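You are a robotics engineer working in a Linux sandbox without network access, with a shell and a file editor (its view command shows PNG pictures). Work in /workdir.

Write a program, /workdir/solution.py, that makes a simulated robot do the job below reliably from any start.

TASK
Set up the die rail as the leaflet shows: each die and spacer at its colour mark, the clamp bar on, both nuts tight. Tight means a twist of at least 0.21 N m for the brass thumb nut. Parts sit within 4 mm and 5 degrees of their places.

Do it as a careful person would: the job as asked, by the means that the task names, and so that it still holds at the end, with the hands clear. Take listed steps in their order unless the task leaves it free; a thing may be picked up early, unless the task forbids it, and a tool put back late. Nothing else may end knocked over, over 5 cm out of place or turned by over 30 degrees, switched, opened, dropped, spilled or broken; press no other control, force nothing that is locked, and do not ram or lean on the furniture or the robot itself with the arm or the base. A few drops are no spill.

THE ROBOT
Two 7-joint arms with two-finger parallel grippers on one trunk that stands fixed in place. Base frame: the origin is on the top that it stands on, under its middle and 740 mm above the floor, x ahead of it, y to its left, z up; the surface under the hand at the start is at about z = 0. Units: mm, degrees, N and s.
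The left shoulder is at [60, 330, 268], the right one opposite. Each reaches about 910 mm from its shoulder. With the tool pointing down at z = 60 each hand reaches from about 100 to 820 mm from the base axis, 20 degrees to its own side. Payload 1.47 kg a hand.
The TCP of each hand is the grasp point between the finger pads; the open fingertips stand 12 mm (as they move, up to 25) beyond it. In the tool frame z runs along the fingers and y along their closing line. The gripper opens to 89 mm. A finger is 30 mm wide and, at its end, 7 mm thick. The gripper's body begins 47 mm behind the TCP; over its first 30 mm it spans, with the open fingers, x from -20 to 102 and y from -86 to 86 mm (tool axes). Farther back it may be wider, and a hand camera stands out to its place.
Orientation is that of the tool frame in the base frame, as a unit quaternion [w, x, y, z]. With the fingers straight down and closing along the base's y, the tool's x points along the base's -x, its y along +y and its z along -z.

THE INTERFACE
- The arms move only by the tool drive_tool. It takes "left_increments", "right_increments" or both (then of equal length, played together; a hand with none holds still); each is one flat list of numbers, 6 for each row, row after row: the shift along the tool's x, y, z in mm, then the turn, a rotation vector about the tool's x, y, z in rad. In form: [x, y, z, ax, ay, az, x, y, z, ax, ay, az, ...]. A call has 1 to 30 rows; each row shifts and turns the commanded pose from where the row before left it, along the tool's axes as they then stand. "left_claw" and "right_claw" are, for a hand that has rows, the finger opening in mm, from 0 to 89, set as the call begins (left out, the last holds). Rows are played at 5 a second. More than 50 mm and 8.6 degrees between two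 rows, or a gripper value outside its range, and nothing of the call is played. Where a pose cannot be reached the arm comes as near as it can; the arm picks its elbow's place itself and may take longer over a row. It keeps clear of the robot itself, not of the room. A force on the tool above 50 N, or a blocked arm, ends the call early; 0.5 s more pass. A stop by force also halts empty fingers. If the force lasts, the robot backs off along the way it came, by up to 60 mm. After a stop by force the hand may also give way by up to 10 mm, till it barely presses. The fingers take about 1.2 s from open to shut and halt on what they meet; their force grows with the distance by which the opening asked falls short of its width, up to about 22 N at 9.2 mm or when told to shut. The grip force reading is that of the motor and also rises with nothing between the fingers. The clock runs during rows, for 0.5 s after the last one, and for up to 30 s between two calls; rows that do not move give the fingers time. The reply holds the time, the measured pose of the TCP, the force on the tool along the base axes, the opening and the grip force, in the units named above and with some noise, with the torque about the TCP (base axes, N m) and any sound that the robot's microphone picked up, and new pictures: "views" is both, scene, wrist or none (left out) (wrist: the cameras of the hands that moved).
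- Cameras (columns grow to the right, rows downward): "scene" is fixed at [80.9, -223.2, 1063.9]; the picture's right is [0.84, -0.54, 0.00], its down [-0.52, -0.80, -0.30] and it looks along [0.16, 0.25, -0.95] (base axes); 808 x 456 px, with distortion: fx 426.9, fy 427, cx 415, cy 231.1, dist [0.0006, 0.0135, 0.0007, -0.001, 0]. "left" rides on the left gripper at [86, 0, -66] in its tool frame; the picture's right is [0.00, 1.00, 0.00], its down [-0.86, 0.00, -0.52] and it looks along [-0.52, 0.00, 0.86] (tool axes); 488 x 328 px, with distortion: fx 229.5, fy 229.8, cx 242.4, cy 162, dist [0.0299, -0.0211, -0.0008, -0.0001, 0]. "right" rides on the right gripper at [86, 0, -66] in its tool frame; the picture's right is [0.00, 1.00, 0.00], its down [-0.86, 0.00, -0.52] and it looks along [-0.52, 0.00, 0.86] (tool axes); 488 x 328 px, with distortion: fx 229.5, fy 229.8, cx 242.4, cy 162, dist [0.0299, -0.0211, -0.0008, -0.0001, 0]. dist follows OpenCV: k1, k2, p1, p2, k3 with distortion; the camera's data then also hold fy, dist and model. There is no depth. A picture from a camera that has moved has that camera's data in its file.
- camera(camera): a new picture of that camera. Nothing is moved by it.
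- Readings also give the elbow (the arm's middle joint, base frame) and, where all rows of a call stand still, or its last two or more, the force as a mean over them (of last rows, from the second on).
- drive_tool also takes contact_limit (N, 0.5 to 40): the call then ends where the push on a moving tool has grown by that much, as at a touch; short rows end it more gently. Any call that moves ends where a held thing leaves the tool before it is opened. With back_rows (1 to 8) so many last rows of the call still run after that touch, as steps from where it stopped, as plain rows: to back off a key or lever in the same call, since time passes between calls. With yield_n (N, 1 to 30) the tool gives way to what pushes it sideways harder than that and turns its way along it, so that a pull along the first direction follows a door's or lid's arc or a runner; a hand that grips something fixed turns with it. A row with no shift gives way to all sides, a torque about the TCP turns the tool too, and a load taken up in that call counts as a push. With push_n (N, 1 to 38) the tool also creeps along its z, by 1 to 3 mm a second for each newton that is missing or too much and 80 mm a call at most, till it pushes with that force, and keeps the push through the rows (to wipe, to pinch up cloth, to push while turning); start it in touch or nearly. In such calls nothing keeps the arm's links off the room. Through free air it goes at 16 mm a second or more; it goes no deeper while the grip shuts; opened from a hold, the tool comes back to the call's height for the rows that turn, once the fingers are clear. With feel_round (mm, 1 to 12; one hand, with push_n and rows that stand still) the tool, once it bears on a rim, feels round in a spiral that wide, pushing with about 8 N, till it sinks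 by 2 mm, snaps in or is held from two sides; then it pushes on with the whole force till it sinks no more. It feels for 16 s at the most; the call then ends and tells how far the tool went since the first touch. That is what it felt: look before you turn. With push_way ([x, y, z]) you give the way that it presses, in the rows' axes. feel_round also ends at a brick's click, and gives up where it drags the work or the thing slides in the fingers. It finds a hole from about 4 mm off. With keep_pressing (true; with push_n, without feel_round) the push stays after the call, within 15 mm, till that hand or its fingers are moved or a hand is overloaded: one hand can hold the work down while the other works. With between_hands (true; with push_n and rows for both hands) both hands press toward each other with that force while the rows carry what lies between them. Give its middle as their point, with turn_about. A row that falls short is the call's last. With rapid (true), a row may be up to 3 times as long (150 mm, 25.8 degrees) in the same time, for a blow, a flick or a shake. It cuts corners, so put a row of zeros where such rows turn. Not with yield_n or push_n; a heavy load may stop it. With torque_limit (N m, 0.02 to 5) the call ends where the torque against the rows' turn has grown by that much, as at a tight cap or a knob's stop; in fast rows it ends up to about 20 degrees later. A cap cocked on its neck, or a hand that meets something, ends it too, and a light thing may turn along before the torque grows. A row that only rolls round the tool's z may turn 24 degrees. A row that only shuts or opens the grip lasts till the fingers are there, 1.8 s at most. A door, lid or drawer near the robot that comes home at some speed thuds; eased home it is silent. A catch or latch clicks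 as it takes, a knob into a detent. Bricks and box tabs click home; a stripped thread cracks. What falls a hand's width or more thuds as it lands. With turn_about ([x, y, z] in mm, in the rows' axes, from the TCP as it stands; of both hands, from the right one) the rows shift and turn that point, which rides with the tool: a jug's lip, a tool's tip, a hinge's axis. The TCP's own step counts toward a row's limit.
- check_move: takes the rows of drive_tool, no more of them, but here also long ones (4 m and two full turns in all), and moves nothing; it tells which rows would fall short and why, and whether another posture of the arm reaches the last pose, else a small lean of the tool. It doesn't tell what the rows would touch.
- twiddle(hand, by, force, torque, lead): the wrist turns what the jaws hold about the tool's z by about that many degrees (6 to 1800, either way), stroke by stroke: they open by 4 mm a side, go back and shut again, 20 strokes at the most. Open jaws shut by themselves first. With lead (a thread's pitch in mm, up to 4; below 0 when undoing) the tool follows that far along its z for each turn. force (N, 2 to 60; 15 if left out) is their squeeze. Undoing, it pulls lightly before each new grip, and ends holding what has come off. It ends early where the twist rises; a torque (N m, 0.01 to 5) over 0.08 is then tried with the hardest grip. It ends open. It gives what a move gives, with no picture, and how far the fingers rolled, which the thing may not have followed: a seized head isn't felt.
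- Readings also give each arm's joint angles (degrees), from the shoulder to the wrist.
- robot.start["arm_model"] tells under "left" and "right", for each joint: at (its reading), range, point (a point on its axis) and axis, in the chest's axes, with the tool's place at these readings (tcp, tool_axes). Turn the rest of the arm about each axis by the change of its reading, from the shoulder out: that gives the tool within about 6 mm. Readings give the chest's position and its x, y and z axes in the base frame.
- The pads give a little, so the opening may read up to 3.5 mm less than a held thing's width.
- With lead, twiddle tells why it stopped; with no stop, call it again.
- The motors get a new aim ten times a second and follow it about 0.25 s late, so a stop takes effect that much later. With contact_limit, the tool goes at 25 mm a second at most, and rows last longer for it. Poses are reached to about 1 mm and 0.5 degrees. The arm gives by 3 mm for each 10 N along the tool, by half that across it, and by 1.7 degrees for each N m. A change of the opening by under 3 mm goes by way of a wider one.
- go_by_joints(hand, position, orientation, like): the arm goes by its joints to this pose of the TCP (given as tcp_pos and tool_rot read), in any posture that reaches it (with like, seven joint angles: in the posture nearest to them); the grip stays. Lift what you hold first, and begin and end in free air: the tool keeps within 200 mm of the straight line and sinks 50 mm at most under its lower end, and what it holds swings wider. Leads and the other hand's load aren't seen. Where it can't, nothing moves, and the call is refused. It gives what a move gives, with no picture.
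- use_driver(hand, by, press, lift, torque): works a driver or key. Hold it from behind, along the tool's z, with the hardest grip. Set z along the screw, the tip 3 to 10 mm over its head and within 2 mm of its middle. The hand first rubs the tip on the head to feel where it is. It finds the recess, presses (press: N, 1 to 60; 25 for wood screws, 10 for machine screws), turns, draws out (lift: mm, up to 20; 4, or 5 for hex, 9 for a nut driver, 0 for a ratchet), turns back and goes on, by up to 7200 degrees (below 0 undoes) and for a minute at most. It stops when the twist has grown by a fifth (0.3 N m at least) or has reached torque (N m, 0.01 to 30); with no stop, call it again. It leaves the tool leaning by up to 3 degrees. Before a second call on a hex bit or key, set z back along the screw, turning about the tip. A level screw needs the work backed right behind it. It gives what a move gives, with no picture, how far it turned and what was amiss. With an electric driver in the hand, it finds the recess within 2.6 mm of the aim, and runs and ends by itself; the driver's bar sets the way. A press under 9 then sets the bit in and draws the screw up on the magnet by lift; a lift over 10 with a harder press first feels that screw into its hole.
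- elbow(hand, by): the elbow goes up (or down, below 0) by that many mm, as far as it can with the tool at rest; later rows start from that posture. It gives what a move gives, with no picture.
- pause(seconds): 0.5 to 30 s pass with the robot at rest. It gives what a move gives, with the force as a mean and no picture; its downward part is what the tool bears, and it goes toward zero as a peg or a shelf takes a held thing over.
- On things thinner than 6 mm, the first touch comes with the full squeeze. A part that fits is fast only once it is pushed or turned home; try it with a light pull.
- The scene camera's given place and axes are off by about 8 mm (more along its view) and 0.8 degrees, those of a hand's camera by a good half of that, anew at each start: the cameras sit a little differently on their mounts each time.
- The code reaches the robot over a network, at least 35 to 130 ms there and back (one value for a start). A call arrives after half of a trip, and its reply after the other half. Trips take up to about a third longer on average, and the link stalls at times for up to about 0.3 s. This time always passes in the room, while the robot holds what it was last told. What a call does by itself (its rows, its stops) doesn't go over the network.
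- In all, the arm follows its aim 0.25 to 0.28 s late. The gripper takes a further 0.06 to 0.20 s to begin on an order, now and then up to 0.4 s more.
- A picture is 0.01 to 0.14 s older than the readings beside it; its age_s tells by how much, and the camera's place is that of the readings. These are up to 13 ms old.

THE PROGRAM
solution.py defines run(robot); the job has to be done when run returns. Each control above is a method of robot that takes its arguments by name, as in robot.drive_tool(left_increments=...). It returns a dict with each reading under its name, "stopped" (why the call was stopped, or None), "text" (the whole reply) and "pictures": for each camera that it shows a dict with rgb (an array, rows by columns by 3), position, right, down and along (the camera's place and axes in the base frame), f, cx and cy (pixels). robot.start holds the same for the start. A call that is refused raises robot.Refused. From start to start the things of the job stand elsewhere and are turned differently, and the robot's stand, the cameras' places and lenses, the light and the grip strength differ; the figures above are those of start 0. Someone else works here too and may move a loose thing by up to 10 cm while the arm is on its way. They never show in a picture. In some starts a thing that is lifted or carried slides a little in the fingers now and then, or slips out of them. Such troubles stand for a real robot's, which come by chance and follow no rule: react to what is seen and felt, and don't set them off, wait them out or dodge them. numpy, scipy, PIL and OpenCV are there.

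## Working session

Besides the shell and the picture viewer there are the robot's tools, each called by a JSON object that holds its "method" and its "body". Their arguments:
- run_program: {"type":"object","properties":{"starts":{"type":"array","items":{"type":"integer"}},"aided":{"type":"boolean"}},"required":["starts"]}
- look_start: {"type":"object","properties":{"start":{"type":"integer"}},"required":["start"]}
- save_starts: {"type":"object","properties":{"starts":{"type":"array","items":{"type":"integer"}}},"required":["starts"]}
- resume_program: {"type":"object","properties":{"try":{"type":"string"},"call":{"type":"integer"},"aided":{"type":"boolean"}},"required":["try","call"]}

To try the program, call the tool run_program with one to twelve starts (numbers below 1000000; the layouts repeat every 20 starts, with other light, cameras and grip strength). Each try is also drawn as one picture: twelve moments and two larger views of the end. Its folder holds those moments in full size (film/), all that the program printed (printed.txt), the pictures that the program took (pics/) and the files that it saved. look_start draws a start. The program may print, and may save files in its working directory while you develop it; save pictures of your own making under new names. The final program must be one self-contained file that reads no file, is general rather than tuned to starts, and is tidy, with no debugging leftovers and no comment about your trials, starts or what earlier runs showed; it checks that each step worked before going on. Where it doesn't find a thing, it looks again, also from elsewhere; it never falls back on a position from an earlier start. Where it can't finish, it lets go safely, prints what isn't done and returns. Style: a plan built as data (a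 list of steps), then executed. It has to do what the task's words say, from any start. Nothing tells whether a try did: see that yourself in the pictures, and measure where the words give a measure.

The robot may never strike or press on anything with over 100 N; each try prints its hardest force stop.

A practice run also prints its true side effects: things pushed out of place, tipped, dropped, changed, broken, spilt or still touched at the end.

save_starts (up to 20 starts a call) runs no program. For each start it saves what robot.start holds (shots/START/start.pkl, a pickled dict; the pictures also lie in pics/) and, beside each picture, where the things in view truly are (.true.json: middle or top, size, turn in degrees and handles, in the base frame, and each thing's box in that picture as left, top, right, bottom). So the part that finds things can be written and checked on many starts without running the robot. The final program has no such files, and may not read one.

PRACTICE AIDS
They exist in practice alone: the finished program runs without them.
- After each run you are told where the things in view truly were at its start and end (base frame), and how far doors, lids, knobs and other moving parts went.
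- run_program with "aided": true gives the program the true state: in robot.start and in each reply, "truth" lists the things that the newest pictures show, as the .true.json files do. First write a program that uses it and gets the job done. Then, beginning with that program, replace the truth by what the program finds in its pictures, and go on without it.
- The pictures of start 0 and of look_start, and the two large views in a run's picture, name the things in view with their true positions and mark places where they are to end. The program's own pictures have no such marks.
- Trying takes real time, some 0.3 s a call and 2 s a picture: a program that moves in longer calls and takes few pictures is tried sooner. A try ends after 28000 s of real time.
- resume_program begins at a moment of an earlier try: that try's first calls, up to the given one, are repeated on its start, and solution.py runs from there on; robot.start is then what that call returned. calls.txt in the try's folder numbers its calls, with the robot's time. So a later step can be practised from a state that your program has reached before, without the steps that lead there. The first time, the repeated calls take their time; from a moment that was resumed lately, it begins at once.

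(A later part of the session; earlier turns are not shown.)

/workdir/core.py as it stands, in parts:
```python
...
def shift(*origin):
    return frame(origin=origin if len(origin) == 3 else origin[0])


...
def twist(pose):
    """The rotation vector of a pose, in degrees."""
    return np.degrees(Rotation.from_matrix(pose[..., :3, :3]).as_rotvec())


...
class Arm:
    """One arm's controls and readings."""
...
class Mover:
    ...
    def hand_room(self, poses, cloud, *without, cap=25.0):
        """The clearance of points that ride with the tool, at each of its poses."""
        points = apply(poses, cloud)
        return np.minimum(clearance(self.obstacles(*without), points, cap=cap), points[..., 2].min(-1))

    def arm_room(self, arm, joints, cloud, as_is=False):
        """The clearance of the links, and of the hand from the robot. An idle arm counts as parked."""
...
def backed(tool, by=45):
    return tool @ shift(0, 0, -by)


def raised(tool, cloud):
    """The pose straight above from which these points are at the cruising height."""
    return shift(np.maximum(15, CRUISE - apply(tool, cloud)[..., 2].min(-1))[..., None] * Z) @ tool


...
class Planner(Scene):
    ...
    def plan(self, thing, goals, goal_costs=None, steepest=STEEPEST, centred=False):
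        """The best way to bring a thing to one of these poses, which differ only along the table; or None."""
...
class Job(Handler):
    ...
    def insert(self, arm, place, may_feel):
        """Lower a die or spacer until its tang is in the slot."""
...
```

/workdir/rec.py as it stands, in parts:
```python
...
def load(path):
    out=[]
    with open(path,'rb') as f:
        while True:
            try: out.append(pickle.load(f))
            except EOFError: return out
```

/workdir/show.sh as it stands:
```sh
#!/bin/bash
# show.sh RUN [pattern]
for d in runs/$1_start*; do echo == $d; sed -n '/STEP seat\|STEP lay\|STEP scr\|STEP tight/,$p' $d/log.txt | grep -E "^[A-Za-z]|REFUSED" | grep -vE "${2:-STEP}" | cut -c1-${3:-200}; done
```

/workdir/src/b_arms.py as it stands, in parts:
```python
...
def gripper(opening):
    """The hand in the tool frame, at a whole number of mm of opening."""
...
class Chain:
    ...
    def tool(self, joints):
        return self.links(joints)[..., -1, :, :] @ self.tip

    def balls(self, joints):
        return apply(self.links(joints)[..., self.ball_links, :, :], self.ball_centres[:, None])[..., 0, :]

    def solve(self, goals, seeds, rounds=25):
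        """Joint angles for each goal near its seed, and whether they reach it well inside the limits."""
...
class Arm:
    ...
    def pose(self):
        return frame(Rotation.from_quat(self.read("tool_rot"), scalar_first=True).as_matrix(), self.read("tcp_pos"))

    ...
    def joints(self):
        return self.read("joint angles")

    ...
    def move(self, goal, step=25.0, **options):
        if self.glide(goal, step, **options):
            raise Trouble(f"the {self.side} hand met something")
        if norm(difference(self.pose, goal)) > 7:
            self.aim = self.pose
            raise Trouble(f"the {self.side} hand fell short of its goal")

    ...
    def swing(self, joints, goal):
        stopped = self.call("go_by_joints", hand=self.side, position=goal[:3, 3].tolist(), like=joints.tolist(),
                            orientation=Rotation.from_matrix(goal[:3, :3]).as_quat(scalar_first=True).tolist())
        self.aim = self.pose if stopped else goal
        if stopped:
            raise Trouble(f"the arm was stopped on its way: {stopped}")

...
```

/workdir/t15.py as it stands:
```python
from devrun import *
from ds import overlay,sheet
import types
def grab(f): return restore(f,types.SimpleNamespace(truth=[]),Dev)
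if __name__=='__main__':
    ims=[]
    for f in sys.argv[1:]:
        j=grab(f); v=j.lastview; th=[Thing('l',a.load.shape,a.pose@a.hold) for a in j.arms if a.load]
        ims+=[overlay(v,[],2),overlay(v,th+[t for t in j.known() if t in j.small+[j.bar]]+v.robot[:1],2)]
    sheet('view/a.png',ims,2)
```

```bash
cd /workdir; ./show.sh 022 'STEP|IDENT' 230 | awk '!s[$0]++' | head -230
```

```text
== runs/022_start1
TAKE blue die at [ 347.2 -264.9   36.1] yaw -90.0 lean 0.0 | err [0.2 0.1 0.1] dyaw -0.0 tilt 0 left c2.6 w24 open[40 40] lean 0>0 g[-0.  0. 24.] goal [324.74 159.27  14.  ]
LIFTED blue die at [ 348.  -264.3  118. ] yaw -90.0 lean 0.2 | err [-0.  -0.3 -0. ] dyaw 0.0 tilt 0
HOLD trusted blue die at [325.2 159.6 118.3] yaw -90.0 lean 0.2 | err [ 0.2 -0.4  0.3] dyaw 0.0 tilt 0
DOWN 0.3 in rail [-119.73    0.6    14.28]
MEASURE was -121.4 now -122.2 blue die at [324.7 162.   40. ] yaw -90.0 lean 0.0 | err [-0.3  1.   0. ] dyaw 0.0 tilt 0
SEATED [-1.29 -0.    0.  ] blue die at [324.7 162.   40. ] yaw -90.0 lean 0.0 | err [-0.3  1.   0. ] dyaw 0.0 tilt 0
TAKE white die at [481.5 225.9  26.6] yaw -43.6 lean 0.0 | err [ 0.5 -0.1  0.6] dyaw 0.4 tilt 0 right c3.3 w24 open[40 35] lean 0>0 g[ 2.5  0.  21. ] goal [324.76 115.54  14.  ]
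LIFTED white die at [482.  226.4 117.6] yaw -43.5 lean 0.3 | err [ 0.  -0.6  0.6] dyaw -0.5 tilt 1
HOLD trusted white die at [324.6 115.5 118.2] yaw -89.8 lean 0.3 | err [ 0.6 -0.5  1.2] dyaw 0.2 tilt 0
DOWN 0.9 in rail [-76.33   0.69  14.88]
MEASURE was -78.7 now -78.5 white die at [324.8 118.4  40. ] yaw -90.0 lean 0.0 | err [-0.2 -0.6  0. ] dyaw 0.0 tilt 0
SEATED [-0.41 -0.    0.  ] white die at [324.8 118.4  40. ] yaw -90.0 lean 0.0 | err [-0.2 -0.6  0. ] dyaw 0.0 tilt 0
TAKE spacer at [340.8 450.5  20.6] yaw -7.8 lean 0.0 | err [-0.2  0.5  0.6] dyaw -0.8 tilt 0 left c3.3 w24 open[40 35] lean 0>0 g[ 0. -0. 24.] goal [324.77  86.91  14.  ]
LIFTED spacer at [341.2 450.3 111.4] yaw -7.5 lean 0.1 | err [0.2 0.3 1.4] dyaw 0.5 tilt 0
HOLD trusted spacer at [324.8  87.  112.4] yaw -90.0 lean 0.2 | err [-0.2  0.   1.4] dyaw 0.0 tilt 0
DOWN 1.6 in rail [-47.13   0.53  15.58]
GONE spacer at [324.8  91.   34. ] yaw -90.0 lean 0.0 | err [-0.2 -0.   0. ] dyaw 0.0 tilt 0 area 0.78 vote 0.18
TROUBLE the spacer is not on the rail ['seat', 'measure', 'measure']
TROUBLE not found: spacer ['recover', 'search']
   REFUSED go_by_joints right position=[-45.9, -126.6, 121.1] it found no way there; nothing moved [ 88. -61.  34. 176.  41.  58. 132.]
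   REFUSED go_by_joints right position=[-56.3, -466.4, 166.9] it found no way there; nothing moved [ 156. -105.   49.  164.   50.  115.   94.]
   REFUSED go_by_joints right position=[-49.0, -469.5, 166.9] it found no way there; nothing moved [ 158. -105.   48.  164.   50.  116.  110.]
GAVE UP
== runs/022_start2
TAKE blue die at [ 388.9 -330.    25.8] yaw -58.1 lean 0.0 | err [-0.1  0.  -0.2] dyaw -0.1 tilt 0 right c2.5 w24 open[40 40] lean 0>0 g[-0.  0. 24.] goal [324.97 209.38  14.  ]
LIFTED blue die at [ 388.3 -329.4  117.4] yaw -58.2 lean 0.0 | err [ 0.3  0.6 -0.6] dyaw -0.2 tilt 0
HOLD trusted blue die at [325.1 209.2 118. ] yaw 89.8 lean 0.2 | err [ 0.1  0.2 -0. ] dyaw -0.2 tilt 0
DOWN -0.0 in rail [-119.32   -0.07   13.98]
MEASURE was -121.5 now -121.6 blue die at [325.  211.6  40. ] yaw 89.9 lean 0.0 | err [-0.   0.6  0. ] dyaw -0.1 tilt 0
SEATED [-0.76 -0.    0.  ] blue die at [325.  211.6  40. ] yaw 89.9 lean 0.0 | err [-0.   0.6  0. ] dyaw -0.1 tilt 0
TAKE white die at [547.2 451.3  25.9] yaw 87.9 lean 0.0 | err [ 0.2 -0.7 -0.1] dyaw -0.1 tilt 0 left c3.2 w24 open[40 35] lean 0>0 g[-2.5  0.  24. ] goal [324.9  165.12  14.  ]
LIFTED white die at [547.2 451.6 117.7] yaw 87.6 lean 0.1 | err [ 0.2 -0.4 -0.3] dyaw 0.6 tilt 0
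HOLD trusted white die at [324.7 165.5 118.4] yaw 89.9 lean 0.1 | err [-0.3 -0.5 -0.6] dyaw -0.1 tilt 0
DOWN -0.6 in rail [-74.92   0.04  13.38]
MEASURE was -78.5 now -78.5 white die at [324.9 168.5  40. ] yaw 89.9 lean 0.0 | err [-0.1 -0.5  0. ] dyaw -0.1 tilt 0
SEATED [-0.39  0.    0.  ] white die at [324.9 168.5  40. ] yaw 89.9 lean 0.0 | err [-0.1 -0.5  0. ] dyaw -0.1 tilt 0
TAKE spacer at [407.3 486.2  20.6] yaw 59.4 lean 0.0 | err [0.3 0.2 0.6] dyaw 0.4 tilt 0 left c3.2 w24 open[40 35] lean 0>0 g[ 0. -0. 24.] goal [324.86 136.99  14.  ]
LIFTED spacer at [407.2 486.1 112.2] yaw 59.0 lean 0.1 | err [0.2 0.1 0.2] dyaw -0.0 tilt 0
HOLD trusted spacer at [325.1 137.1 111.9] yaw -89.8 lean 0.2 | err [0.1 0.1 0.9] dyaw 0.2 tilt 0
DOWN 0.9 in rail [-47.32   0.5   14.88]
GONE spacer at [324.9 141.3  34. ] yaw -90.1 lean 0.0 | err [-0.1  0.3  0. ] dyaw -0.1 tilt 0 area 0.64 vote 0.12
TROUBLE no clear way for the right arm ['seat', 'fetch', 'park', 'travel']
== runs/022_start3
TAKE blue die at [ 244.3 -244.1   35.6] yaw 85.9 lean 0.0 | err [ 0.3 -0.1 -0.4] dyaw -0.1 tilt 0 left c3.0 w24 open[40 40] lean 0>0 g[ 0.  0. 24.] goal [324.91 208.92  14.  ]
LIFTED blue die at [ 242.9 -243.8  116.8] yaw 85.9 lean 0.3 | err [-0.1 -0.8 -1.2] dyaw -0.1 tilt 0
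HOLD trusted blue die at [324.5 209.2 118.4] yaw 90.0 lean 0.0 | err [-0.5 -0.8 -1.6] dyaw 0.0 tilt 0
DOWN -1.5 in rail [-119.48    0.09   12.48]
MEASURE was -121.4 now -122.5 blue die at [324.9 212.   40. ] yaw 90.0 lean 0.0 | err [-0.1  1.   0. ] dyaw -0.0 tilt 0
SEATED [-1.63  0.    0.  ] blue die at [324.9 212.   40. ] yaw 90.0 lean 0.0 | err [-0.1  1.   0. ] dyaw -0.0 tilt 0
TAKE white die at [521.7 501.   27. ] yaw -11.7 lean 0.0 | err [-0.3  0.   1. ] dyaw -0.7 tilt 0 left c3.8 w24 open[40 35] lean 0>0 g[-2.5  0.  24. ] goal [324.9  165.53  14.  ]
LIFTED white die at [521.5 502.  117.1] yaw -12.2 lean 0.1 | err [ 0.5 -0.   1.1] dyaw -0.2 tilt 1
HOLD trusted white die at [325.3 165.5 117.7] yaw 89.7 lean 0.1 | err [0.3 0.5 0.7] dyaw -0.3 tilt 0
DOWN 0.7 in rail [-75.61  -0.23  14.68]
MEASURE was -79.3 now -79.3 white die at [324.9 168.9  40. ] yaw 90.0 lean 0.0 | err [-0.1 -0.1  0. ] dyaw -0.0 tilt 0
SEATED [-1.22  0.    0.  ] white die at [324.9 168.9  40. ] yaw 90.0 lean 0.0 | err [-0.1 -0.1  0. ] dyaw -0.0 tilt 0
TAKE spacer at [275.2 465.6  20.1] yaw -90.0 lean 0.0 | err [ 0.2 -0.4  0.1] dyaw -1.0 tilt 0 left c4.7 w24 open[40 35] lean 0>0 g[-0.  0. 24.] goal [324.9  137.37  14.  ]
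LIFTED spacer at [276.  464.4 112.3] yaw -90.0 lean 0.1 | err [ 0.  -1.6  0.3] dyaw 0.0 tilt 0
HOLD trusted spacer at [325.4 137.4 112.3] yaw -90.0 lean 0.1 | err [ 0.4 -1.6  0.3] dyaw 0.0 tilt 0
DOWN 0.3 in rail [-46.35   0.17  14.28]
MEASURE was -50.8 now -51.5 spacer at [324.9 141.   34. ] yaw -90.0 lean 0.0 | err [-0.1 -0.   0. ] dyaw -0.0 tilt 0
SEATED [-0.4  0.   0. ] spacer at [324.9 140.3  34. ] yaw -90.0 lean 0.0 | err [-0.1 -0.7  0. ] dyaw -0.0 tilt 0
TAKE red die at [ 474.6 -139.5   25.5] yaw 77.5 lean 0.0 | err [-0.4 -0.5 -0.5] dyaw 0.5 tilt 0 right c2.2 w24 open[40 40] lean 0>0 g[-0.  0. 24.] goal [324.89  96.3   14.  ]
LIFTED red die at [ 473.9 -138.7  118.2] yaw 77.4 lean 0.2 | err [-0.1 -0.7 -0.8] dyaw 0.4 tilt 0
HOLD trusted red die at [324.4  96.3 117.5] yaw 89.8 lean 0.1 | err [ 0.4 -0.7 -1.5] dyaw -0.2 tilt 0
DOWN -1.0 in rail [-5.77 -0.26 12.98]
MEASURE was -11.1 now -11.8 red die at [324.9 101.3  40. ] yaw 90.0 lean 0.0 | err [-0.1  0.3  0. ] dyaw -0.0 tilt 0
SEATED [-1.7 -0.   0. ] red die at [324.9 101.3  40. ] yaw 90.0 lean 0.0 | err [-0.1  0.3  0. ] dyaw -0.0 tilt 0
TAKE green die at [262.6 326.5  26.2] yaw -31.0 lean 58.8 | err [ 0.6 -0.5  1.2] dyaw -0.0 tilt 60 left c8.1 w24 open[31 40] lean 58>0 g[-7.5  0.  27. ] goal [324.88  54.85  14.  ]
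LIFTED green die at [262.1 327.3 117.5] yaw -31.3 lean 60.2 | err [-0.9  0.3 -0.5] dyaw -0.3 tilt 60
HOLD trusted green die at [324.7  55.3 117.8] yaw 90.0 lean 0.2 | err [-0.3 -0.7 -0.2] dyaw -0.0 tilt 0
DOWN -0.1 in rail [35.63  0.17 13.93]
weak green die at [324.9  58.2  40. ] yaw 90.0 lean 0.0 | err [-0.1 -0.8  0. ] dyaw -0.0 tilt 0 area 0.22 vote 0.34
MEASURE was 31.3 now 31.1 green die at [324.9  58.4  40. ] yaw 90.0 lean 0.0 | err [-0.1 -0.6  0. ] dyaw -0.0 tilt 0
SEATED [-1.5  0.   0. ] green die at [324.9  58.4  40. ] yaw 90.0 lean 0.0 | err [-0.1 -0.6  0. ] dyaw -0.0 tilt 0
TAKE spacer at [ 335.3 -305.7   19.3] yaw -3.9 lean 33.2 | err [ 0.3 -0.7  0.3] dyaw 0.1 tilt 34 right c4.2 w24 open[40 35] lean 33>0 g[ 0. -0. 24.] goal [324.87  21.9   14.  ]
LIFTED spacer at [ 335.2 -306.5  110.5] yaw -4.0 lean 33.3 | err [ 0.2 -0.5 -0.5] dyaw -0.0 tilt 34
HOLD trusted spacer at [324.8  21.1 112.1] yaw 90.0 lean 0.3 | err [-0.2  0.1  0.1] dyaw -0.0 tilt 0
DOWN -0.1 in rail [67.4   0.37 13.88]
MEASURE was 63.3 now 63.4 spacer at [324.9  26.1  34. ] yaw 90.0 lean 0.0 | err [-0.1  0.1  0. ] dyaw -0.0 tilt 0
SEATED [-2.07 -0.    0.  ] spacer at [324.9  26.2  34. ] yaw 90.0 lean 0.0 | err [-0.1  0.2  0. ] dyaw -0.0 tilt 0
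TAKE yellow die at [156.9 -43.6  25.9] yaw -18.0 lean 0.0 | err [-0.1 -0.6 -0.1] dyaw 1.0 tilt 0 left c3.3 w24 open[40 35] lean 0>0 g[ 0.  0. 24.] goal [324.87  -7.78  14.  ]
LIFTED yellow die at [157.8 -42.6 115.6] yaw -18.5 lean 0.2 | err [-0.2  0.4 -0.4] dyaw 0.5 tilt 1
HOLD trusted yellow die at [324.8  -7.9 118.1] yaw 89.8 lean 0.1 | err [-0.2 -0.9 -0.9] dyaw -0.2 tilt 1
DOWN -0.8 in rail [96.89  0.23 13.18]
weak yellow die at [324.9  -3.9  40. ] yaw 90.0 lean 0.0 | err [-0.1  0.1  0. ] dyaw -0.0 tilt 0 area 0.34 vote 0.21
MEASURE was 93.4 now 93.3 yellow die at [324.9  -3.8  40. ] yaw 90.0 lean 0.0 | err [-0.1  0.2  0. ] dyaw -0.0 tilt 0
SEATED [-2.31  0.    0.  ] yellow die at [324.9  -3.8  40. ] yaw 90.0 lean 0.0 | err [-0.1  0.2  0. ] dyaw -0.0 tilt 0
TAKE purple die at [418.8 517.6  26.8] yaw 68.9 lean 0.0 | err [-0.2 -0.4  0.8] dyaw -0.1 tilt 0 left c2.4 w24 open[40 40] lean 0>0 g[-0.  0. 24.] goal [324.86 -41.34  14.  ]
LIFTED purple die at [417.4 518.  118.2] yaw 68.8 lean 0.1 | err [-0.6 -1.   0.2] dyaw -0.2 tilt 0
HOLD trusted purple die at [324.7 -40.6 118.1] yaw -90.0 lean 0.0 | err [-0.3  0.4  4.1] dyaw 0.0 tilt 1
DOWN 4.2 in rail [130.79   0.33  18.18]
weak purple die at [324.9 -41.3  40. ] yaw -90.0 lean 0.0 | err [-0.1 -0.3  0. ] dyaw -0.0 tilt 0 area 0.29 vote 0.27
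MEASURE was 130.8 now 131.0 purple die at [324.9 -41.5  40. ] yaw -90.0 lean 0.0 | err [-0.1 -0.5  0. ] dyaw -0.0 tilt 0
SEATED [0.15 0.   0.  ] purple die at [324.9 -41.5  40. ] yaw -90.0 lean 0.0 | err [-0.1 -0.5  0. ] dyaw -0.0 tilt 0
TAKE clamp bar at [388.1  66.2  21.5] yaw -93.6 lean 0.0 | err [ 0.1 -0.8 -0.5] dyaw 0.4 tilt 0 left c3.9 w17 open[33 24] lean 0>0 g[-0.  -5.  10.5] goal [299.79  89.53  32.  ]
LIFTED clamp bar at [389.1  65.7 114.3] yaw -93.6 lean 0.2 | err [-1.9 -0.3  0.3] dyaw 0.4 tilt 0
HOLD trusted clamp bar at [300.3  89.3 113.6] yaw -90.1 lean 0.0 | err [-1.7  0.3  0.6] dyaw -0.1 tilt 0
MEASURE was 32.0 now 32.3 clamp bar at [299.8  89.5  53.8] yaw -90.0 lean 0.0 | err [-0.2  0.5 -0.2] dyaw -0.0 tilt 0
TAKE thumb nut at [494.  233.5  11.6] yaw 136.7 lean 0.0 | err [ 0.  -0.5  0.6] dyaw 17.7 tilt 0 right c2.7 w29 open[45 45] lean 0>0 g[0.  0.  9.1] goal [299.82 276.53  50.  ]
TROUBLE no clear way for the right arm ['screw_nut', 'put_nut_on', 'fetch', 'take', 'take', 'hover', 'travel']
TAKE thumb nut at [494.  233.5  11.6] yaw 136.7 lean 0.0 | err [ 0.  -0.5  0.6] dyaw 17.7 tilt 0 right c3.3 w29 open[40 45] lean 0>0 g[ 0.  -0.   3.1] goal [299.82 276.53  50.  ]
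TAKE thumb nut at [494.  233.5  11.6] yaw 136.7 lean 0.0 | err [ 0.  -0.5  0.6] dyaw 17.7 tilt 0 right c3.0 w29 open[45 45] lean 0>0 g[-0.   0.   6.1] goal [299.82 276.53  50.  ]
TAKE thumb nut at [494.  233.5  11.6] yaw 136.7 lean 0.0 | err [ 0.  -0.5  0.6] dyaw 17.7 tilt 0 right c3.2 w29 open[45 45] lean 0>0 g[ 0.   0.  15.1] goal [299.82 276.53  50.  ]
TAKE thumb nut at [494.  233.5  11.6] yaw 136.7 lean 0.0 | err [ 0.  -0.5  0.6] dyaw 17.7 tilt 0 right c3.3 w29 open[45 45] lean 0>0 g[-0.  -0.  15.1] goal [299.82 276.53  50.  ]
TAKE thumb nut at [494.  233.5  11.6] yaw 136.7 lean 0.0 | err [ 0.  -0.5  0.6] dyaw 17.7 tilt 0 right c4.0 w29 open[40 45] lean 0>0 g[0.  0.  3.1] goal [299.82 276.53  50.  ]
TAKE thumb nut at [494.  233.5  11.6] yaw 136.7 lean 0.0 | err [ 0.  -0.5  0.6] dyaw 17.7 tilt 0 right c4.1 w29 open[45 45] lean 0>0 g[-0.   0.   9.1] goal [299.82 276.53  50.  ]
TAKE thumb nut at [494.  233.5  11.6] yaw 136.7 lean 0.0 | err [ 0.  -0.5  0.6] dyaw 17.7 tilt 0 right c4.3 w29 open[45 45] lean 0>0 g[ 0.  -0.   9.1] goal [299.82 276.53  50.  ]
== runs/022_start4
TAKE blue die at [ 257.3 -344.6   26.6] yaw 179.7 lean 0.0 | err [-0.7  0.4  0.6] dyaw -0.3 tilt 0 left c2.8 w60 open[76 76] lean 0>0 g[-0. -0. 24.] goal [324.54   9.65  14.  ]
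LIFTED blue die at [ 257.2 -344.3  118.1] yaw 179.8 lean 0.1 | err [0.2 0.7 0.1] dyaw -0.2 tilt 0
HOLD trusted blue die at [324.4   9.9 117.5] yaw -89.7 lean 0.0 | err [-0.6 -0.1 -0.5] dyaw 0.3 tilt 0
DOWN -0.0 in rail [-119.54    0.07   13.97]
MEASURE was -121.2 now -121.4 blue die at [324.5  11.7  40. ] yaw -90.0 lean 0.0 | err [-0.5  0.7  0. ] dyaw 0.0 tilt 0
SEATED [-0.52  0.    0.  ] blue die at [324.5  11.7  40. ] yaw -90.0 lean 0.0 | err [-0.5  0.7  0. ] dyaw 0.0 tilt 0
TAKE white die at [544.7 250.8  12.3] yaw 40.8 lean 89.5 | err [-0.3 -0.2 -0.7] dyaw 43.8 tilt 90 left c9.3 w24 open[35 40] lean 44>45 g[-3.2  0.  32.7] goal [510. 360.   0.]
weak white die at [544.7 250.8  12.3] yaw 40.8 lean 89.5 | err [-0.3 -0.2 -0.7] dyaw 43.8 tilt 90 area 0.34 vote 0.27
LIFTED white die at [544.4 251.2 105.1] yaw -136.2 lean 90.3 | err [-0.6 -0.8  0.1] dyaw 12.8 tilt 90
HOLD trusted white die at [510.2 360.4 117.6] yaw 60.0 lean 0.2 | err [ 0.2  0.4 -0.4] dyaw -0.0 tilt 0
DOWN -0.3 in rail [-469.88  186.04   -0.4 ]
TAKE white die at [510.4 360.2  25.6] yaw 60.0 lean 0.0 | err [-0.6  0.2 -0.4] dyaw 0.0 tilt 0 left c3.7 w24 open[40 35] lean 0>0 g[-2.5  0.  24. ] goal [324.58 -34.85  14.  ]
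TROUBLE the white die slipped out of the fingers ['seat', 'fetch', 'take', 'take', 'move', 'glide', 'drive', 'call']
TAKE white die at [487.7 317.4  12.3] yaw 37.4 lean 90.8 | err [-0.3  0.4 -0.7] dyaw -24.6 tilt 90 left c9.4 w24 open[35 40] lean 30>59 g[ 0.3 -0.  34.5] goal [490. 360.   0.]
LIFTED white die at [487.7 316.2 105.3] yaw 35.9 lean 90.4 | err [-0.3  0.2  0.3] dyaw -23.1 tilt 90
   REFUSED go_by_joints left position=[558.7, 360.0, 198.9] it found no way there; nothing moved [ -7.   3.  -1. 159. -10. -42.   4.]
TROUBLE go_by_joints was refused: it found no way there; nothing moved ['seat', 'fetch', 'put_on_table', 'carry', 'carry', 'hover', 'travel', 'swing', 'call']
LIFTED white die at [487.7 316.2 105.3] yaw 35.9 lean 90.4 | err [-0.3  0.2  0.3] dyaw -27.1 tilt 90
HOLD trusted white die at [490.2 359.8 117.9] yaw -90.1 lean 0.3 | err [ 0.2 -0.2  0.9] dyaw -0.1 tilt 0
DOWN 0.5 in rail [-469.27  165.64    0.47]
TAKE white die at [489.8 359.   25.5] yaw -90.3 lean 0.0 | err [-0.2  0.  -0.5] dyaw -0.3 tilt 0 left c3.3 w24 open[40 35] lean 0>0 g[ 2.5 -0.  21. ] goal [324.58 -34.85  14.  ]
LIFTED white die at [489.4 359.  118.2] yaw -90.2 lean 0.3 | err [0.4 1.  0.2] dyaw -0.2 tilt 0
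HOLD trusted white die at [325.  -34.4 117.8] yaw -90.2 lean 0.1 | err [-0.   0.6 -0.2] dyaw -0.2 tilt 0
DOWN -0.0 in rail [-74.88   0.26  13.98]
GONE white die at [324.6 -31.1  40. ] yaw -90.0 lean 0.0 | err [-0.4  0.9  0. ] dyaw 0.0 tilt 0 area 0.34 vote 0.12
TROUBLE the white die is not on the rail ['seat', 'measure', 'measure']
TAKE white die at [324.8 -31.9  41. ] yaw -90.1 lean 0.0 | err [-0.2  0.1  1. ] dyaw -0.1 tilt 0 right c3.4 w24 open[31 40] lean 0>0 g[ 5.  0. 24.] goal [324.58 -34.85  14.  ]
LIFTED white die at [324.2 -32.9 117.7] yaw -90.3 lean 0.3 | err [0.2 0.1 0.7] dyaw -0.3 tilt 0
HOLD trusted white die at [324.6 -35.2 117.9] yaw -89.8 lean 0.3 | err [-0.4 -0.2  0.9] dyaw 0.2 tilt 0
DOWN 0.9 in rail [-74.68   0.01  14.9 ]
MEASURE was -78.9 now -77.9 white die at [324.6 -31.8  40. ] yaw -90.0 lean 0.0 | err [-0.4 -0.8  0. ] dyaw 0.0 tilt 0
SEATED [0.22 0.   0.  ] white die at [324.6 -31.8  40. ] yaw -90.0 lean 0.0 | err [-0.4 -0.8  0. ] dyaw 0.0 tilt 0
TAKE spacer at [ 469.2 -329.9   20. ] yaw 23.3 lean 32.0 | err [0.2 0.1 1. ] dyaw 0.3 tilt 34 right c4.8 w24 open[31 40] lean 32>0 g[-7.5  0.  24. ] goal [324.6  -63.34  14.  ]
LIFTED spacer at [ 468.5 -330.8  111.8] yaw 23.4 lean 32.3 | err [ 0.5 -0.8  0.8] dyaw -0.6 tilt 33
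HOLD trusted spacer at [324.2 -64.1 112.3] yaw 90.2 lean 0.2 | err [ 0.2 -0.1  1.3] dyaw 0.2 tilt 1
DOWN 1.1 in rail [-46.82   0.39  15.13]
MEASURE was -51.1 now -50.9 spacer at [324.6 -58.8  34. ] yaw 90.0 lean 0.0 | err [-0.4  0.2  0. ] dyaw 0.0 tilt 0
SEATED [-0.68  0.    0.  ] spacer at [324.6 -58.7  34. ] yaw 90.0 lean 0.0 | err [-0.4  0.3  0. ] dyaw 0.0 tilt 0
TAKE red die at [ 519.8 -346.3   18.2] yaw 171.9 lean 101.5 | err [-0.2  0.7  0.2] dyaw -0.1 tilt 103 right c8.6 w50 open[57 61] lean 11>56 g[-0. -5. 21.] goal [ 397.51 -592.79    2.78]
LIFTED red die at [ 520.4 -346.8  109. ] yaw 172.0 lean 101.6 | err [0.4 0.2 1. ] dyaw -0.0 tilt 103
   REFUSED go_by_joints right position=[394.9, -591.3, 122.0] it found no way there; nothing moved [-47.  13.  -1. 169. -18. -59.  -1.]
LIFTED red die at [ 524.  -494.3  126.8] yaw 115.9 lean 73.3 | err [0.  0.7 0.8] dyaw -0.1 tilt 75
TROUBLE go_by_joints was refused: it found no way there; nothing moved ['recover', 'free_hands', 'put_on_table', 'carry', 'carry', 'hover', 'travel', 'swing', 'call']
LIFTED red die at [ 524.  -494.3  126.7] yaw 115.9 lean 73.3 | err [0.  0.7 0.7] dyaw -0.1 tilt 75
LIFTED red die at [ 524.  -494.4  126.7] yaw 115.9 lean 73.3 | err [0.  0.6 0.7] dyaw -0.1 tilt 75
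```

```bash
cd /workdir; grep -n -B6 -A8 "REFUSED" runs/022_start4/log.txt | cut -c1-220 | head -70; ls runs/022_start2/*.pkl runs/022_start3/fail* | xargs -n1 basename | tr '\n' ' '; grep -B6 "no clear way" runs/022_start2/log.txt | head -12 | cut -c1-200;  grep -B6 "no clear way" runs/022_start3/log.txt | head -12 | cut -c1-200
```

```text
180-  162 t407 [1.1+2.1] drive l left=[-0.4, -0.5, 44.8, -0.5, 0.4, -0.0] contact_limit=6 -> [478.3, 297.9, 34.0] F[0.3, 0.5, -0.7] w34.5 g0.1   
181-  163 t409 [0.0+1.9] drive l left=[0.0, 0.0, 0.0, 0.0, 0.0, 0.0] left_claw=0.0 -> [478.1, 298.0, 34.0] F[-0.7, 0.7, -0.3] w24.1 g26.8   
182-  164 t411 [0.0+2.9] drive l left=[-7.6, 0.0, -12.9, 0.0, -0.0, 0.0] contact_limit=18 -> [477.9, 297.9, 48.9] F[-0.3, -0.2, -2.3] w24.1 g26.7   
183-  165 t413 [0.0+2.2] drive l left=[-39.1, 0.0, -66.6, 0.0, -0.0, 0.0] -> [477.6, 297.6, 126.5] F[0.1, 0.6, -2.8] w24.1 g26.9   
184-  166 t414 [0.0+1.7] drive l left=[0.0, 0.0, 0.0, 0.0, 0.0, 0.0] views=wrist -> [477.6, 297.7, 126.4] F[0.1, -1.3, -1.9] w24.1 g26.8   
185-LIFTED white die at [487.7 316.2 105.3] yaw 35.9 lean 90.4 | err [-0.3  0.2  0.3] dyaw -23.1 tilt 90
186:   REFUSED go_by_joints left position=[558.7, 360.0, 198.9] it found no way there; nothing moved [ -7.   3.  -1. 159. -10. -42.   4.]
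187-TROUBLE go_by_joints was refused: it found no way there; nothing moved ['seat', 'fetch', 'put_on_table', 'carry', 'carry', 'hover', 'travel', 'swing', 'call']
188-  167 t415 [0.5+1.9] drive l left=[0.0, 0.0, 0.0, 0.0, 0.0, 0.0] views=wrist -> [477.6, 297.7, 126.4] F[-0.1, -0.5, -1.8] w24.1 g26.8   
189-LIFTED white die at [487.7 316.2 105.3] yaw 35.9 lean 90.4 | err [-0.3  0.2  0.3] dyaw -27.1 tilt 90
190-  168 t417 [0.1+2.1] go_by l position=[418.1, 375.6, 155.6] -> [417.7, 375.4, 155.7] F[-0.1, 0.6, -2.8] w24.1 g27.4 13.0  
191-  169 t419 [0.0+1.9] go_by l position=[490.0, 381.3, 139.0] -> [490.1, 381.3, 139.1] F[1.1, -1.0, -2.3] w24.1 g27.0 0.0  
192-  170 t420 [0.0+1.6] drive l left=[0.0, 0.0, 0.0, 0.0, 0.0, 0.0] views=wrist -> [490.3, 381.0, 138.9] F[0.2, -1.3, -1.5] w24.1 g27.0   
193-HOLD trusted white die at [490.2 359.8 117.9] yaw -90.1 lean 0.3 | err [ 0.2 -0.2  0.9] dyaw -0.1 tilt 0
194-  171 t424 [0.0+3.8] drive l left=[-68.4, -0.0, 39.5, -0.0, 0.0, 0.0] contact_limit=5 -> [490.0, 380.9, 59.3] F[0.8, 0.3, -1.7] w24.1 g26.9   
--
306-  259 t624 [0.0+1.8] drive r right=[0.0, 0.0, 0.0, 0.0, 0.0, 0.0] right_claw=0.0 -> [519.6, -347.8, 36.4] F[-0.6, 0.1, 0.3] w50.2 g26.9   
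307-  260 t627 [0.0+2.2] drive r right=[-3.0, 0.1, -14.7, -0.0, 0.0, -0.0] contact_limit=18 -> [519.3, -347.7, 50.7] F[-0.3, 0.9, -4.1] w50.2 g27.1   
308-  261 t629 [0.1+2.4] drive r right=[-15.6, 0.5, -75.3, -0.0, 0.0, -0.0] -> [520.1, -348.0, 127.5] F[-0.5, 0.8, -4.5] w50.2 g26.7   
309-  262 t630 [0.0+1.7] drive r right=[0.0, 0.0, 0.0, 0.0, 0.0, 0.0] views=wrist -> [520.1, -348.1, 127.3] F[-0.6, -0.5, -4.8] w50.2 g27.5   
310-LIFTED red die at [ 520.4 -346.8  109. ] yaw 172.0 lean 101.6 | err [0.4 0.2 1. ] dyaw -0.0 tilt 103
311-  263 t631 [0.1+1.9] go_by r position=[512.9, -493.8, 141.2] -> [512.6, -493.9, 140.5] F[-1.7, -0.7, -4.0] w50.2 g26.9 10.0  
312:   REFUSED go_by_joints right position=[394.9, -591.3, 122.0] it found no way there; nothing moved [-47.  13.  -1. 169. -18. -59.  -1.]
313-TROUBLE go_by_joints was refused: it found no way there; nothing moved ['seat', 'fetch', 'put_on_table', 'carry', 'carry', 'hover', 'travel', 'swing', 'call']
314-  264 t632 [0.4+2.0] drive r right=[0.0, 0.0, 0.0, 0.0, 0.0, 0.0] views=wrist -> [512.6, -494.1, 141.1] F[-0.2, -0.4, -4.4] w50.2 g26.8   
315-LIFTED red die at [ 524.  -494.3  126.8] yaw 115.9 lean 73.3 | err [0.  0.7 0.8] dyaw -0.1 tilt 75
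316:   REFUSED go_by_joints right position=[394.9, -591.3, 122.0] it found no way there; nothing moved [-47.  13.  -1. 169. -18. -59.  -1.]
317-TROUBLE go_by_joints was refused: it found no way there; nothing moved ['recover', 'free_hands', 'put_on_table', 'carry', 'carry', 'hover', 'travel', 'swing', 'call']
318-  265 t634 [0.6+2.1] drive r right=[0.0, 0.0, 0.0, 0.0, 0.0, 0.0] views=wrist -> [512.6, -494.1, 141.0] F[1.0, -0.1, -4.7] w50.2 g26.5   
319-LIFTED red die at [ 524.  -494.3  126.7] yaw 115.9 lean 73.3 | err [0.  0.7 0.7] dyaw -0.1 tilt 75
320:   REFUSED go_by_joints right position=[394.9, -591.3, 122.0] it found no way there; nothing moved [-47.  13.  -1. 169. -18. -59.  -1.]
321-TROUBLE go_by_joints was refused: it found no way there; nothing moved ['recover', 'free_hands', 'put_on_table', 'carry', 'carry', 'hover', 'travel', 'swing', 'call']
322-  266 t636 [0.5+2.1] drive r right=[0.0, 0.0, 0.0, 0.0, 0.0, 0.0] views=wrist -> [512.6, -494.1, 141.0] F[1.0, 0.2, -4.2] w50.2 g26.4   
323-LIFTED red die at [ 524.  -494.3  126.7] yaw 115.9 lean 73.3 | err [0.  0.7 0.7] dyaw -0.1 tilt 75
324:   REFUSED go_by_joints right position=[394.9, -591.3, 122.0] it found no way there; nothing moved [-47.  13.  -1. 169. -18. -59.  -1.]
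325-TROUBLE go_by_joints was refused: it found no way there; nothing moved ['recover', 'free_hands', 'put_on_table', 'carry', 'carry', 'hover', 'travel', 'swing', 'call']
326-  267 t637 [0.5+2.1] drive r right=[0.0, 0.0, 0.0, 0.0, 0.0, 0.0] views=wrist -> [512.6, -494.1, 141.1] F[-0.1, 0.1, -4.2] w50.2 g26.6   
327-LIFTED red die at [ 524.  -494.3  126.8] yaw 115.9 lean 73.3 | err [0.  0.7 0.8] dyaw -0.1 tilt 75
328:   REFUSED go_by_joints right position=[394.9, -591.3, 122.0] it found no way there; nothing moved [-47.  13.  -1. 169. -18. -59.  -1.]
329-TROUBLE go_by_joints was refused: it found no way there; nothing moved ['recover', 'free_hands', 'put_on_table', 'carry', 'carry', 'hover', 'travel', 'swing', 'call']
330-  268 t638 [0.5+2.1] drive r right=[0.0, 0.0, 0.0, 0.0, 0.0, 0.0] views=wrist -> [512.6, -494.1, 141.0] F[0.1, -0.4, -3.9] w50.2 g26.8   
331-LIFTED red die at [ 524.  -494.3  126.7] yaw 115.9 lean 73.3 | err [0.  0.7 0.7] dyaw -0.1 tilt 75
332:   REFUSED go_by_joints right position=[394.9, -591.3, 122.0] it found no way there; nothing moved [-47.  13.  -1. 169. -18. -59.  -1.]
333-TROUBLE go_by_joints was refused: it found no way there; nothing moved ['recover', 'free_hands', 'put_on_table', 'carry', 'carry', 'hover', 'travel', 'swing', 'call']
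334-  269 t640 [0.4+2.1] drive r right=[0.0, 0.0, 0.0, 0.0, 0.0, 0.0] views=wrist -> [512.6, -494.2, 141.0] F[0.6, 0.4, -5.1] w50.2 g26.2   
335-LIFTED red die at [ 524.  -494.4  126.7] yaw 115.9 lean 73.3 | err [0.  0.6 0.7] dyaw -0.1 tilt 75
336:   REFUSED go_by_joints right position=[394.9, -591.3, 122.0] it found no way there; nothing moved [-47.  13.  -1. 169. -18. -59.  -1.]
337-TROUBLE go_by_joints was refused: it found no way there; nothing moved ['recover', 'free_hands', 'put_on_table', 'carry', 'carry', 'hover', 'travel', 'swing', 'call']
338-  270 t641 [0.6+2.3] drive r right=[0.0, 0.0, 0.0, 0.0, 0.0, 0.0] views=wrist -> [512.6, -494.2, 141.0] F[0.9, -0.7, -4.5] w50.2 g26.5   
339-LIFTED red die at [ 524.  -494.4  126.7] yaw 115.9 lean 73.3 | err [0.  0.6 0.7] dyaw -0.1 tilt 75
340:   REFUSED go_by_joints right position=[394.9, -591.3, 122.0] it found no way there; nothing moved [-47.  13.  -1. 169. -18. -59.  -1.]
341-TROUBLE go_by_joints was refused: it found no way there; nothing moved ['recover', 'free_hands', 'put_on_table', 'carry', 'carry', 'hover', 'travel', 'swing', 'call']
342-GAVE UP
ck1_81.pkl ck2_102.pkl ck3_124.pkl fail3_145.pkl fail3_196.pkl hand_112_up.pkl hand_114_goal.pkl hand_133_up.pkl hand_135_goal.pkl hand_90_up.pkl hand_92_goal.pkl meas_102.pkl meas_124.pkl meas_145.pkl rec.pkl fail10_356.pkl fail10_394.pkl fail10_430.pkl fail10_470.pkl fail10_510.pkl fail10_550.pkl fail10_590.pkl fail10_630.pkl   192 t518 [0.0+0.7] go_by r position=[-38.5, -116.5, 155.9] -> [-39.0, -116.1, 156.5] F[-0.4, -0.2, -0.3] w88.5 g0.0 2.0  
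  193 t519 [0.0+1.5] drive r right=[0.0, 0.0, 0.0, 0.0, 0.0, 0.0] views=wrist -> [-38.9, -116.1, 156.7] F[-0.2, 0.1, -0.8] w88.5 g0.0   
  194 t524 [0.2+2.6] go_by r position=[-122.0, -116.5, 225.9] -> [-122.0, -116.0, 225.9] F[-0.3, 0.1, 0.4] w88.5 g0.1 2.0  
  195 t525 [0.0+1.4] go_by r position=[-122.0, -116.5, 155.9] -> [-121.9, -115.5, 156.0] F[0.0, 0.1, 0.1] w88.5 g0.1 3.0  
  196 t525 [0.0+1.4] drive r right=[0.0, 0.0, 0.0, 0.0, 0.0, 0.0] views=wrist -> [-122.0, -115.6, 156.1] F[0.3, -0.5, -0.2] w88.5 g0.0   
IDENT [-80. -75.  24.] spacer -> ['spacer at [-126.2  -67.8   21.6] yaw -89.5 lean 5.0 | err [-451.2 -208.8  -12.4] dyaw 0.5 tilt 0']
TROUBLE no clear way for the right arm ['seat', 'fetch', 'park', 'travel']
TROUBLE no clear way for the right arm ['seat', 'fetch', 'park', 'travel']
TROUBLE no clear way for the right arm ['seat', 'fetch', 'park', 'travel']
TROUBLE no clear way for the right arm ['seat', 'fetch', 'park', 'travel']
TROUBLE no clear way for the right arm ['seat', 'fetch', 'park', 'travel']
TROUBLE no clear way for the right arm ['seat', 'fetch', 'park', 'travel']
  314 t690 [0.0+0.7] drive l left=[0.4, -0.1, -15.0, -0.0, 0.0, -0.0] left_claw=89.0 -> [290.9, 88.6, 128.2] F[-0.1, -0.1, 0.5] w85.7 g0.1   
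  315 t690 [0.0+1.4] drive l left=[0.0, 0.0, 0.0, 0.0, 0.0, 0.0] views=wrist -> [290.9, 88.6, 128.3] F[-0.5, -0.3, 0.5] w88.5 g0.2   
MEASURE was 32.0 now 32.3 clamp bar at [299.8  89.5  53.8] yaw -90.0 lean 0.0 | err [-0.2  0.5 -0.2] dyaw -0.0 tilt 0
STEP screw_nut (-1,) 10
  316 t694 [0.5+2.2] go_by l position=[350.0, 630.0, 320.0] -> [350.7, 629.0, 319.2] F[0.1, -0.4, -0.2] w88.5 g0.0 1.0  
TAKE thumb nut at [494.  233.5  11.6] yaw 136.7 lean 0.0 | err [ 0.  -0.5  0.6] dyaw 17.7 tilt 0 right c2.7 w29 open[45 45] lean 0>0 g[0.  0.  9.1] goal [299.82 276.53  50.  ]
TROUBLE no clear way for the right arm ['screw_nut', 'put_nut_on', 'fetch', 'take', 'take', 'hover', 'travel']
TAKE thumb nut at [494.  233.5  11.6] yaw 136.7 lean 0.0 | err [ 0.  -0.5  0.6] dyaw 17.7 tilt 0 right c3.3 w29 open[40 45] lean 0>0 g[ 0.  -0.   3.1] goal [299.82 276.53  50.  ]
TROUBLE no clear way for the right arm ['screw_nut', 'put_nut_on', 'fetch', 'take', 'take', 'hover', 'travel']
TAKE thumb nut at [494.  233.5  11.6] yaw 136.7 lean 0.0 | err [ 0.  -0.5  0.6] dyaw 17.7 tilt 0 right c3.0 w29 open[45 45] lean 0>0 g[-0.   0.   6.1] goal [299.82 276.53  50.  ]
TROUBLE no clear way for the right arm ['screw_nut', 'put_nut_on', 'fetch', 'take', 'take', 'hover', 'travel']
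TAKE thumb nut at [494.  233.5  11.6] yaw 136.7 lean 0.0 | err [ 0.  -0.5  0.6] dyaw 17.7 tilt 0 right c3.2 w29 open[45 45] lean 0>0 g[ 0.   0.  15.1] goal [299.82 276.53  50.  ]
```

```bash
cd /workdir; python3 - <<'E'
import pickle,numpy as np
np.set_printoptions(precision=1,suppress=True,linewidth=200)
s=pickle.load(open('shots/0/start.pkl','rb'))
for side in 'left','right':
    m=s['arm_model'][side]; print(side)
    for k in m: print(k,np.array(m[k]).tolist())
E
ls runs/022_start4/film; sed -n 1,5p runs/022_start4/calls.txt | cut -c1-300
```

```text
left
at [48.83, -16.2, -10.95, 121.43, -3.17, 74.51, -140.85]
range [[-175.0, 175.0], [-116.0, 118.0], [-175.0, 175.0], [-3.0, 181.0], [-175.0, 175.0], [-95.0, 178.0], [-175.0, 175.0]]
point [[60.0, 330.0, 0.0], [60.0, 330.0, 0.0], [6.2, 391.5, 281.4], [46.3, 360.8, 295.8], [321.0, 142.7, 278.9], [321.0, 142.7, 278.9], [379.9, 94.7, 181.9]]
axis [[0.0, 0.0, -1.0], [0.7528, 0.6583, 0.0], [0.1836, -0.21, -0.9603], [0.619, 0.7836, -0.053], [-0.7473, 0.6084, 0.2671], [0.6314, 0.7754, 0.0003], [-0.0002, -0.0003, 1.0]]
slides [False, False, False, False, False, False, False]
tcp [379.9, 94.8, 32.1]
tool_axes [[-1.0, 0.0001, -0.0002], [0.0001, 1.0, 0.0003], [0.0002, 0.0003, -1.0]]
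right
at [84.95, -48.92, -46.77, 115.97, -33.9, 100.17, -136.74]
range [[-175.0, 175.0], [-116.0, 118.0], [-175.0, 175.0], [-3.0, 181.0], [-175.0, 175.0], [-95.0, 178.0], [-175.0, 175.0]]
point [[60.0, -330.0, 0.0], [60.0, -330.0, 0.0], [40.6, -550.0, 192.6], [80.8, -529.8, 219.7], [347.7, -338.2, 343.4], [347.7, -338.2, 343.4], [403.1, -286.1, 246.4]]
axis [[0.0, 0.0, 1.0], [-0.9961, 0.088, 0.0], [-0.0663, -0.7508, 0.6571], [-0.6401, 0.5372, 0.5492], [0.7171, 0.6743, 0.1763], [-0.685, 0.7285, 0.0003], [-0.0004, 0.0, -1.0]]
slides [False, False, False, False, False, False, False]
tcp [403.0, -286.1, 96.6]
tool_axes [[-1.0, 0.0003, 0.0004], [0.0003, 1.0, 0.0], [-0.0004, 0.0, -1.0]]
00_0s.png
01_30s.png
02_49s.png
03_100s.png
04_137s.png
05_180s.png
06_229s.png
07_287s.png
08_366s.png
09_457s.png
10_539s.png
11_642s.png
1 3.9 s go_by_joints
2 9.0 s go_by_joints
3 9.8 s drive_tool
4 11.8 s go_by_joints
5 12.5 s drive_tool
```

```bash
cd /workdir; export OMP_NUM_THREADS=1 OPENBLAS_NUM_THREADS=1; cat > t19.py <<'E'
from t15 import *
import time
j=grab('runs/022_start3/ck10_315.pkl')
L,R=j.arms
for q,a in (([-47,13,-1,169,-18,-59,-1],R),([-7,3,-1,159,-10,-42,4],L)):
    q=np.array(q,float); print(a.chain.balls(q).round()[[0,4,5,8,10,11,12,13]].tolist(), a.chain.tool(q)[:3].round(2).tolist())
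j=grab('runs/022_start3/fail10_356.pkl'); L,R=j.arms
Arm.may_reach=lambda s,g:True
j.failed=[]
goal=j.rail.pose @ shift(-STUD_X, STUD_Y, STUD_TOP)
nut=min([t for t in j.small if t.shape is NUT],key=lambda t:norm(t.middle-goal[:3,3]))
w=j.plan(nut,goal@NUT.twins,steepest=5,centred=True); print(w.arm.side,w.joints,R.joints)
g=raised(backed(nut.pose@w.grip),gripper(WIDE).cloud); q=R.chain.solve(g[None],w.joints[0])[0][0]; print(g[:3,3],q)
cloud=R.cloud()
path=np.linspace(R.joints,q,20); T=R.chain.tool(path)
print(np.c_[T[:,:3,3],j.hand_room(T,cloud),j.arm_room(R,path,cloud,as_is=True)].round())
print(j.large[1].pose)
E
python3 t19.py
```

```text
[[60.0, -330.0, 268.0], [105.0, -378.0, 554.0], [139.0, -416.0, 542.0], [165.0, -446.0, 335.0], [182.0, -466.0, 197.0], [252.0, -506.0, 235.0], [223.0, -490.0, 257.0], [201.0, -477.0, 273.0]] [[0.48, -0.49, 0.73, 397.44], [-0.26, -0.87, -0.42, -589.37], [0.84, 0.01, -0.54, 126.18]]
[[60.0, 330.0, 268.0], [75.0, 332.0, 561.0], [127.0, 339.0, 558.0], [234.0, 354.0, 377.0], [305.0, 365.0, 256.0], [384.0, 360.0, 298.0], [349.0, 360.0, 318.0], [323.0, 360.0, 333.0]] [[0.5, 0.01, 0.86, 556.31], [0.01, -1.0, 0.0, 361.03], [0.86, 0.01, -0.5, 197.4]]
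right (array([52.39, 65.94, -0.  , 46.41, -0.  , 67.65,  5.68]), array([ 68.42,  44.44,  -0.  ,  76.56,  -0.  ,  58.99, -21.57])) [-46.6 -12.    0.6 114.5   0.1  77.6   4. ]
[494.02 233.52 104.01] [52.39 62.44 -0.   41.34 -0.   76.21  5.68]
[[ 350. -630.  320.   25.   25.]
 [ 391. -616.  320.   25.   25.]
 [ 432. -596.  318.   25.   25.]
 [ 472. -572.  315.   25.   25.]
 [ 510. -542.  310.   25.   25.]
 [ 546. -508.  304.   25.   25.]
 [ 579. -468.  297.   25.   25.]
 [ 607. -424.  288.   25.   25.]
 [ 632. -376.  279.   25.   25.]
 [ 651. -324.  268.   25.   25.]
 [ 664. -269.  255.   25.   25.]
 [ 672. -211.  242.   23.   25.]
 [ 673. -153.  228.   -2.   25.]
 [ 667.  -93.  212.   -2.   25.]
 [ 655.  -33.  196.  -16.   25.]
 [ 636.   25.  179.  -20.   25.]
 [ 610.   82.  161.  -16.   25.]
 [ 577.  136.  143.   -2.   25.]
 [ 539.  187.  124.   17.   25.]
 [ 494.  234.  104.   25.   25.]]
[[ -0.     1.     0.   535.07]
 [ -1.    -0.     0.    85.66]
 [  0.     0.     1.     0.  ]
 [  0.     0.     0.     1.  ]]
```

```bash
cd /workdir; cat > solution.py <<'E'
import sys; sys.path.insert(0,'/workdir')
from devrun import *
def run(robot):
    L,R=Arm(robot,'left'),Arm(robot,'right')
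    def chk(a,q):
        q=np.array(q,float); goal=a.chain.tool(q); move=inv(a.pose)@goal
        t=robot.check_move(**{f"{a.side}_increments": np.r_[move[:3, 3], np.radians(twist(move))].tolist()})['text']
        try: a.swing(q,goal); r='went %s'%a.joints
        except Trouble as e: r=str(e)
        print(q,goal[:3,3],'|',t[-330:],'|',r)
    chk(R,[-47,13,-1,169,-18,-59,-1]); chk(R,[-47,13,-1,160,-18,-59,-1]); chk(R,[-47,13,-1,150,-18,-59,-1]);chk(R,[-47,13,-1,169,-18,-59,-1])
    chk(L,[-7,3,-1,159,-10,-42,4]); chk(L,[-7,3,-1,159,-10,-42,90]); chk(L,[-7,3,-1,159,-10,-42,4]); chk(L,[-7,3,-1,159,-10,-30,4]); chk(L,[-7,3,-1,159,-10,-20,4]); chk(L,[-7,3,-1,159,-10,-10,4])
E
```

```text
(no output)
```

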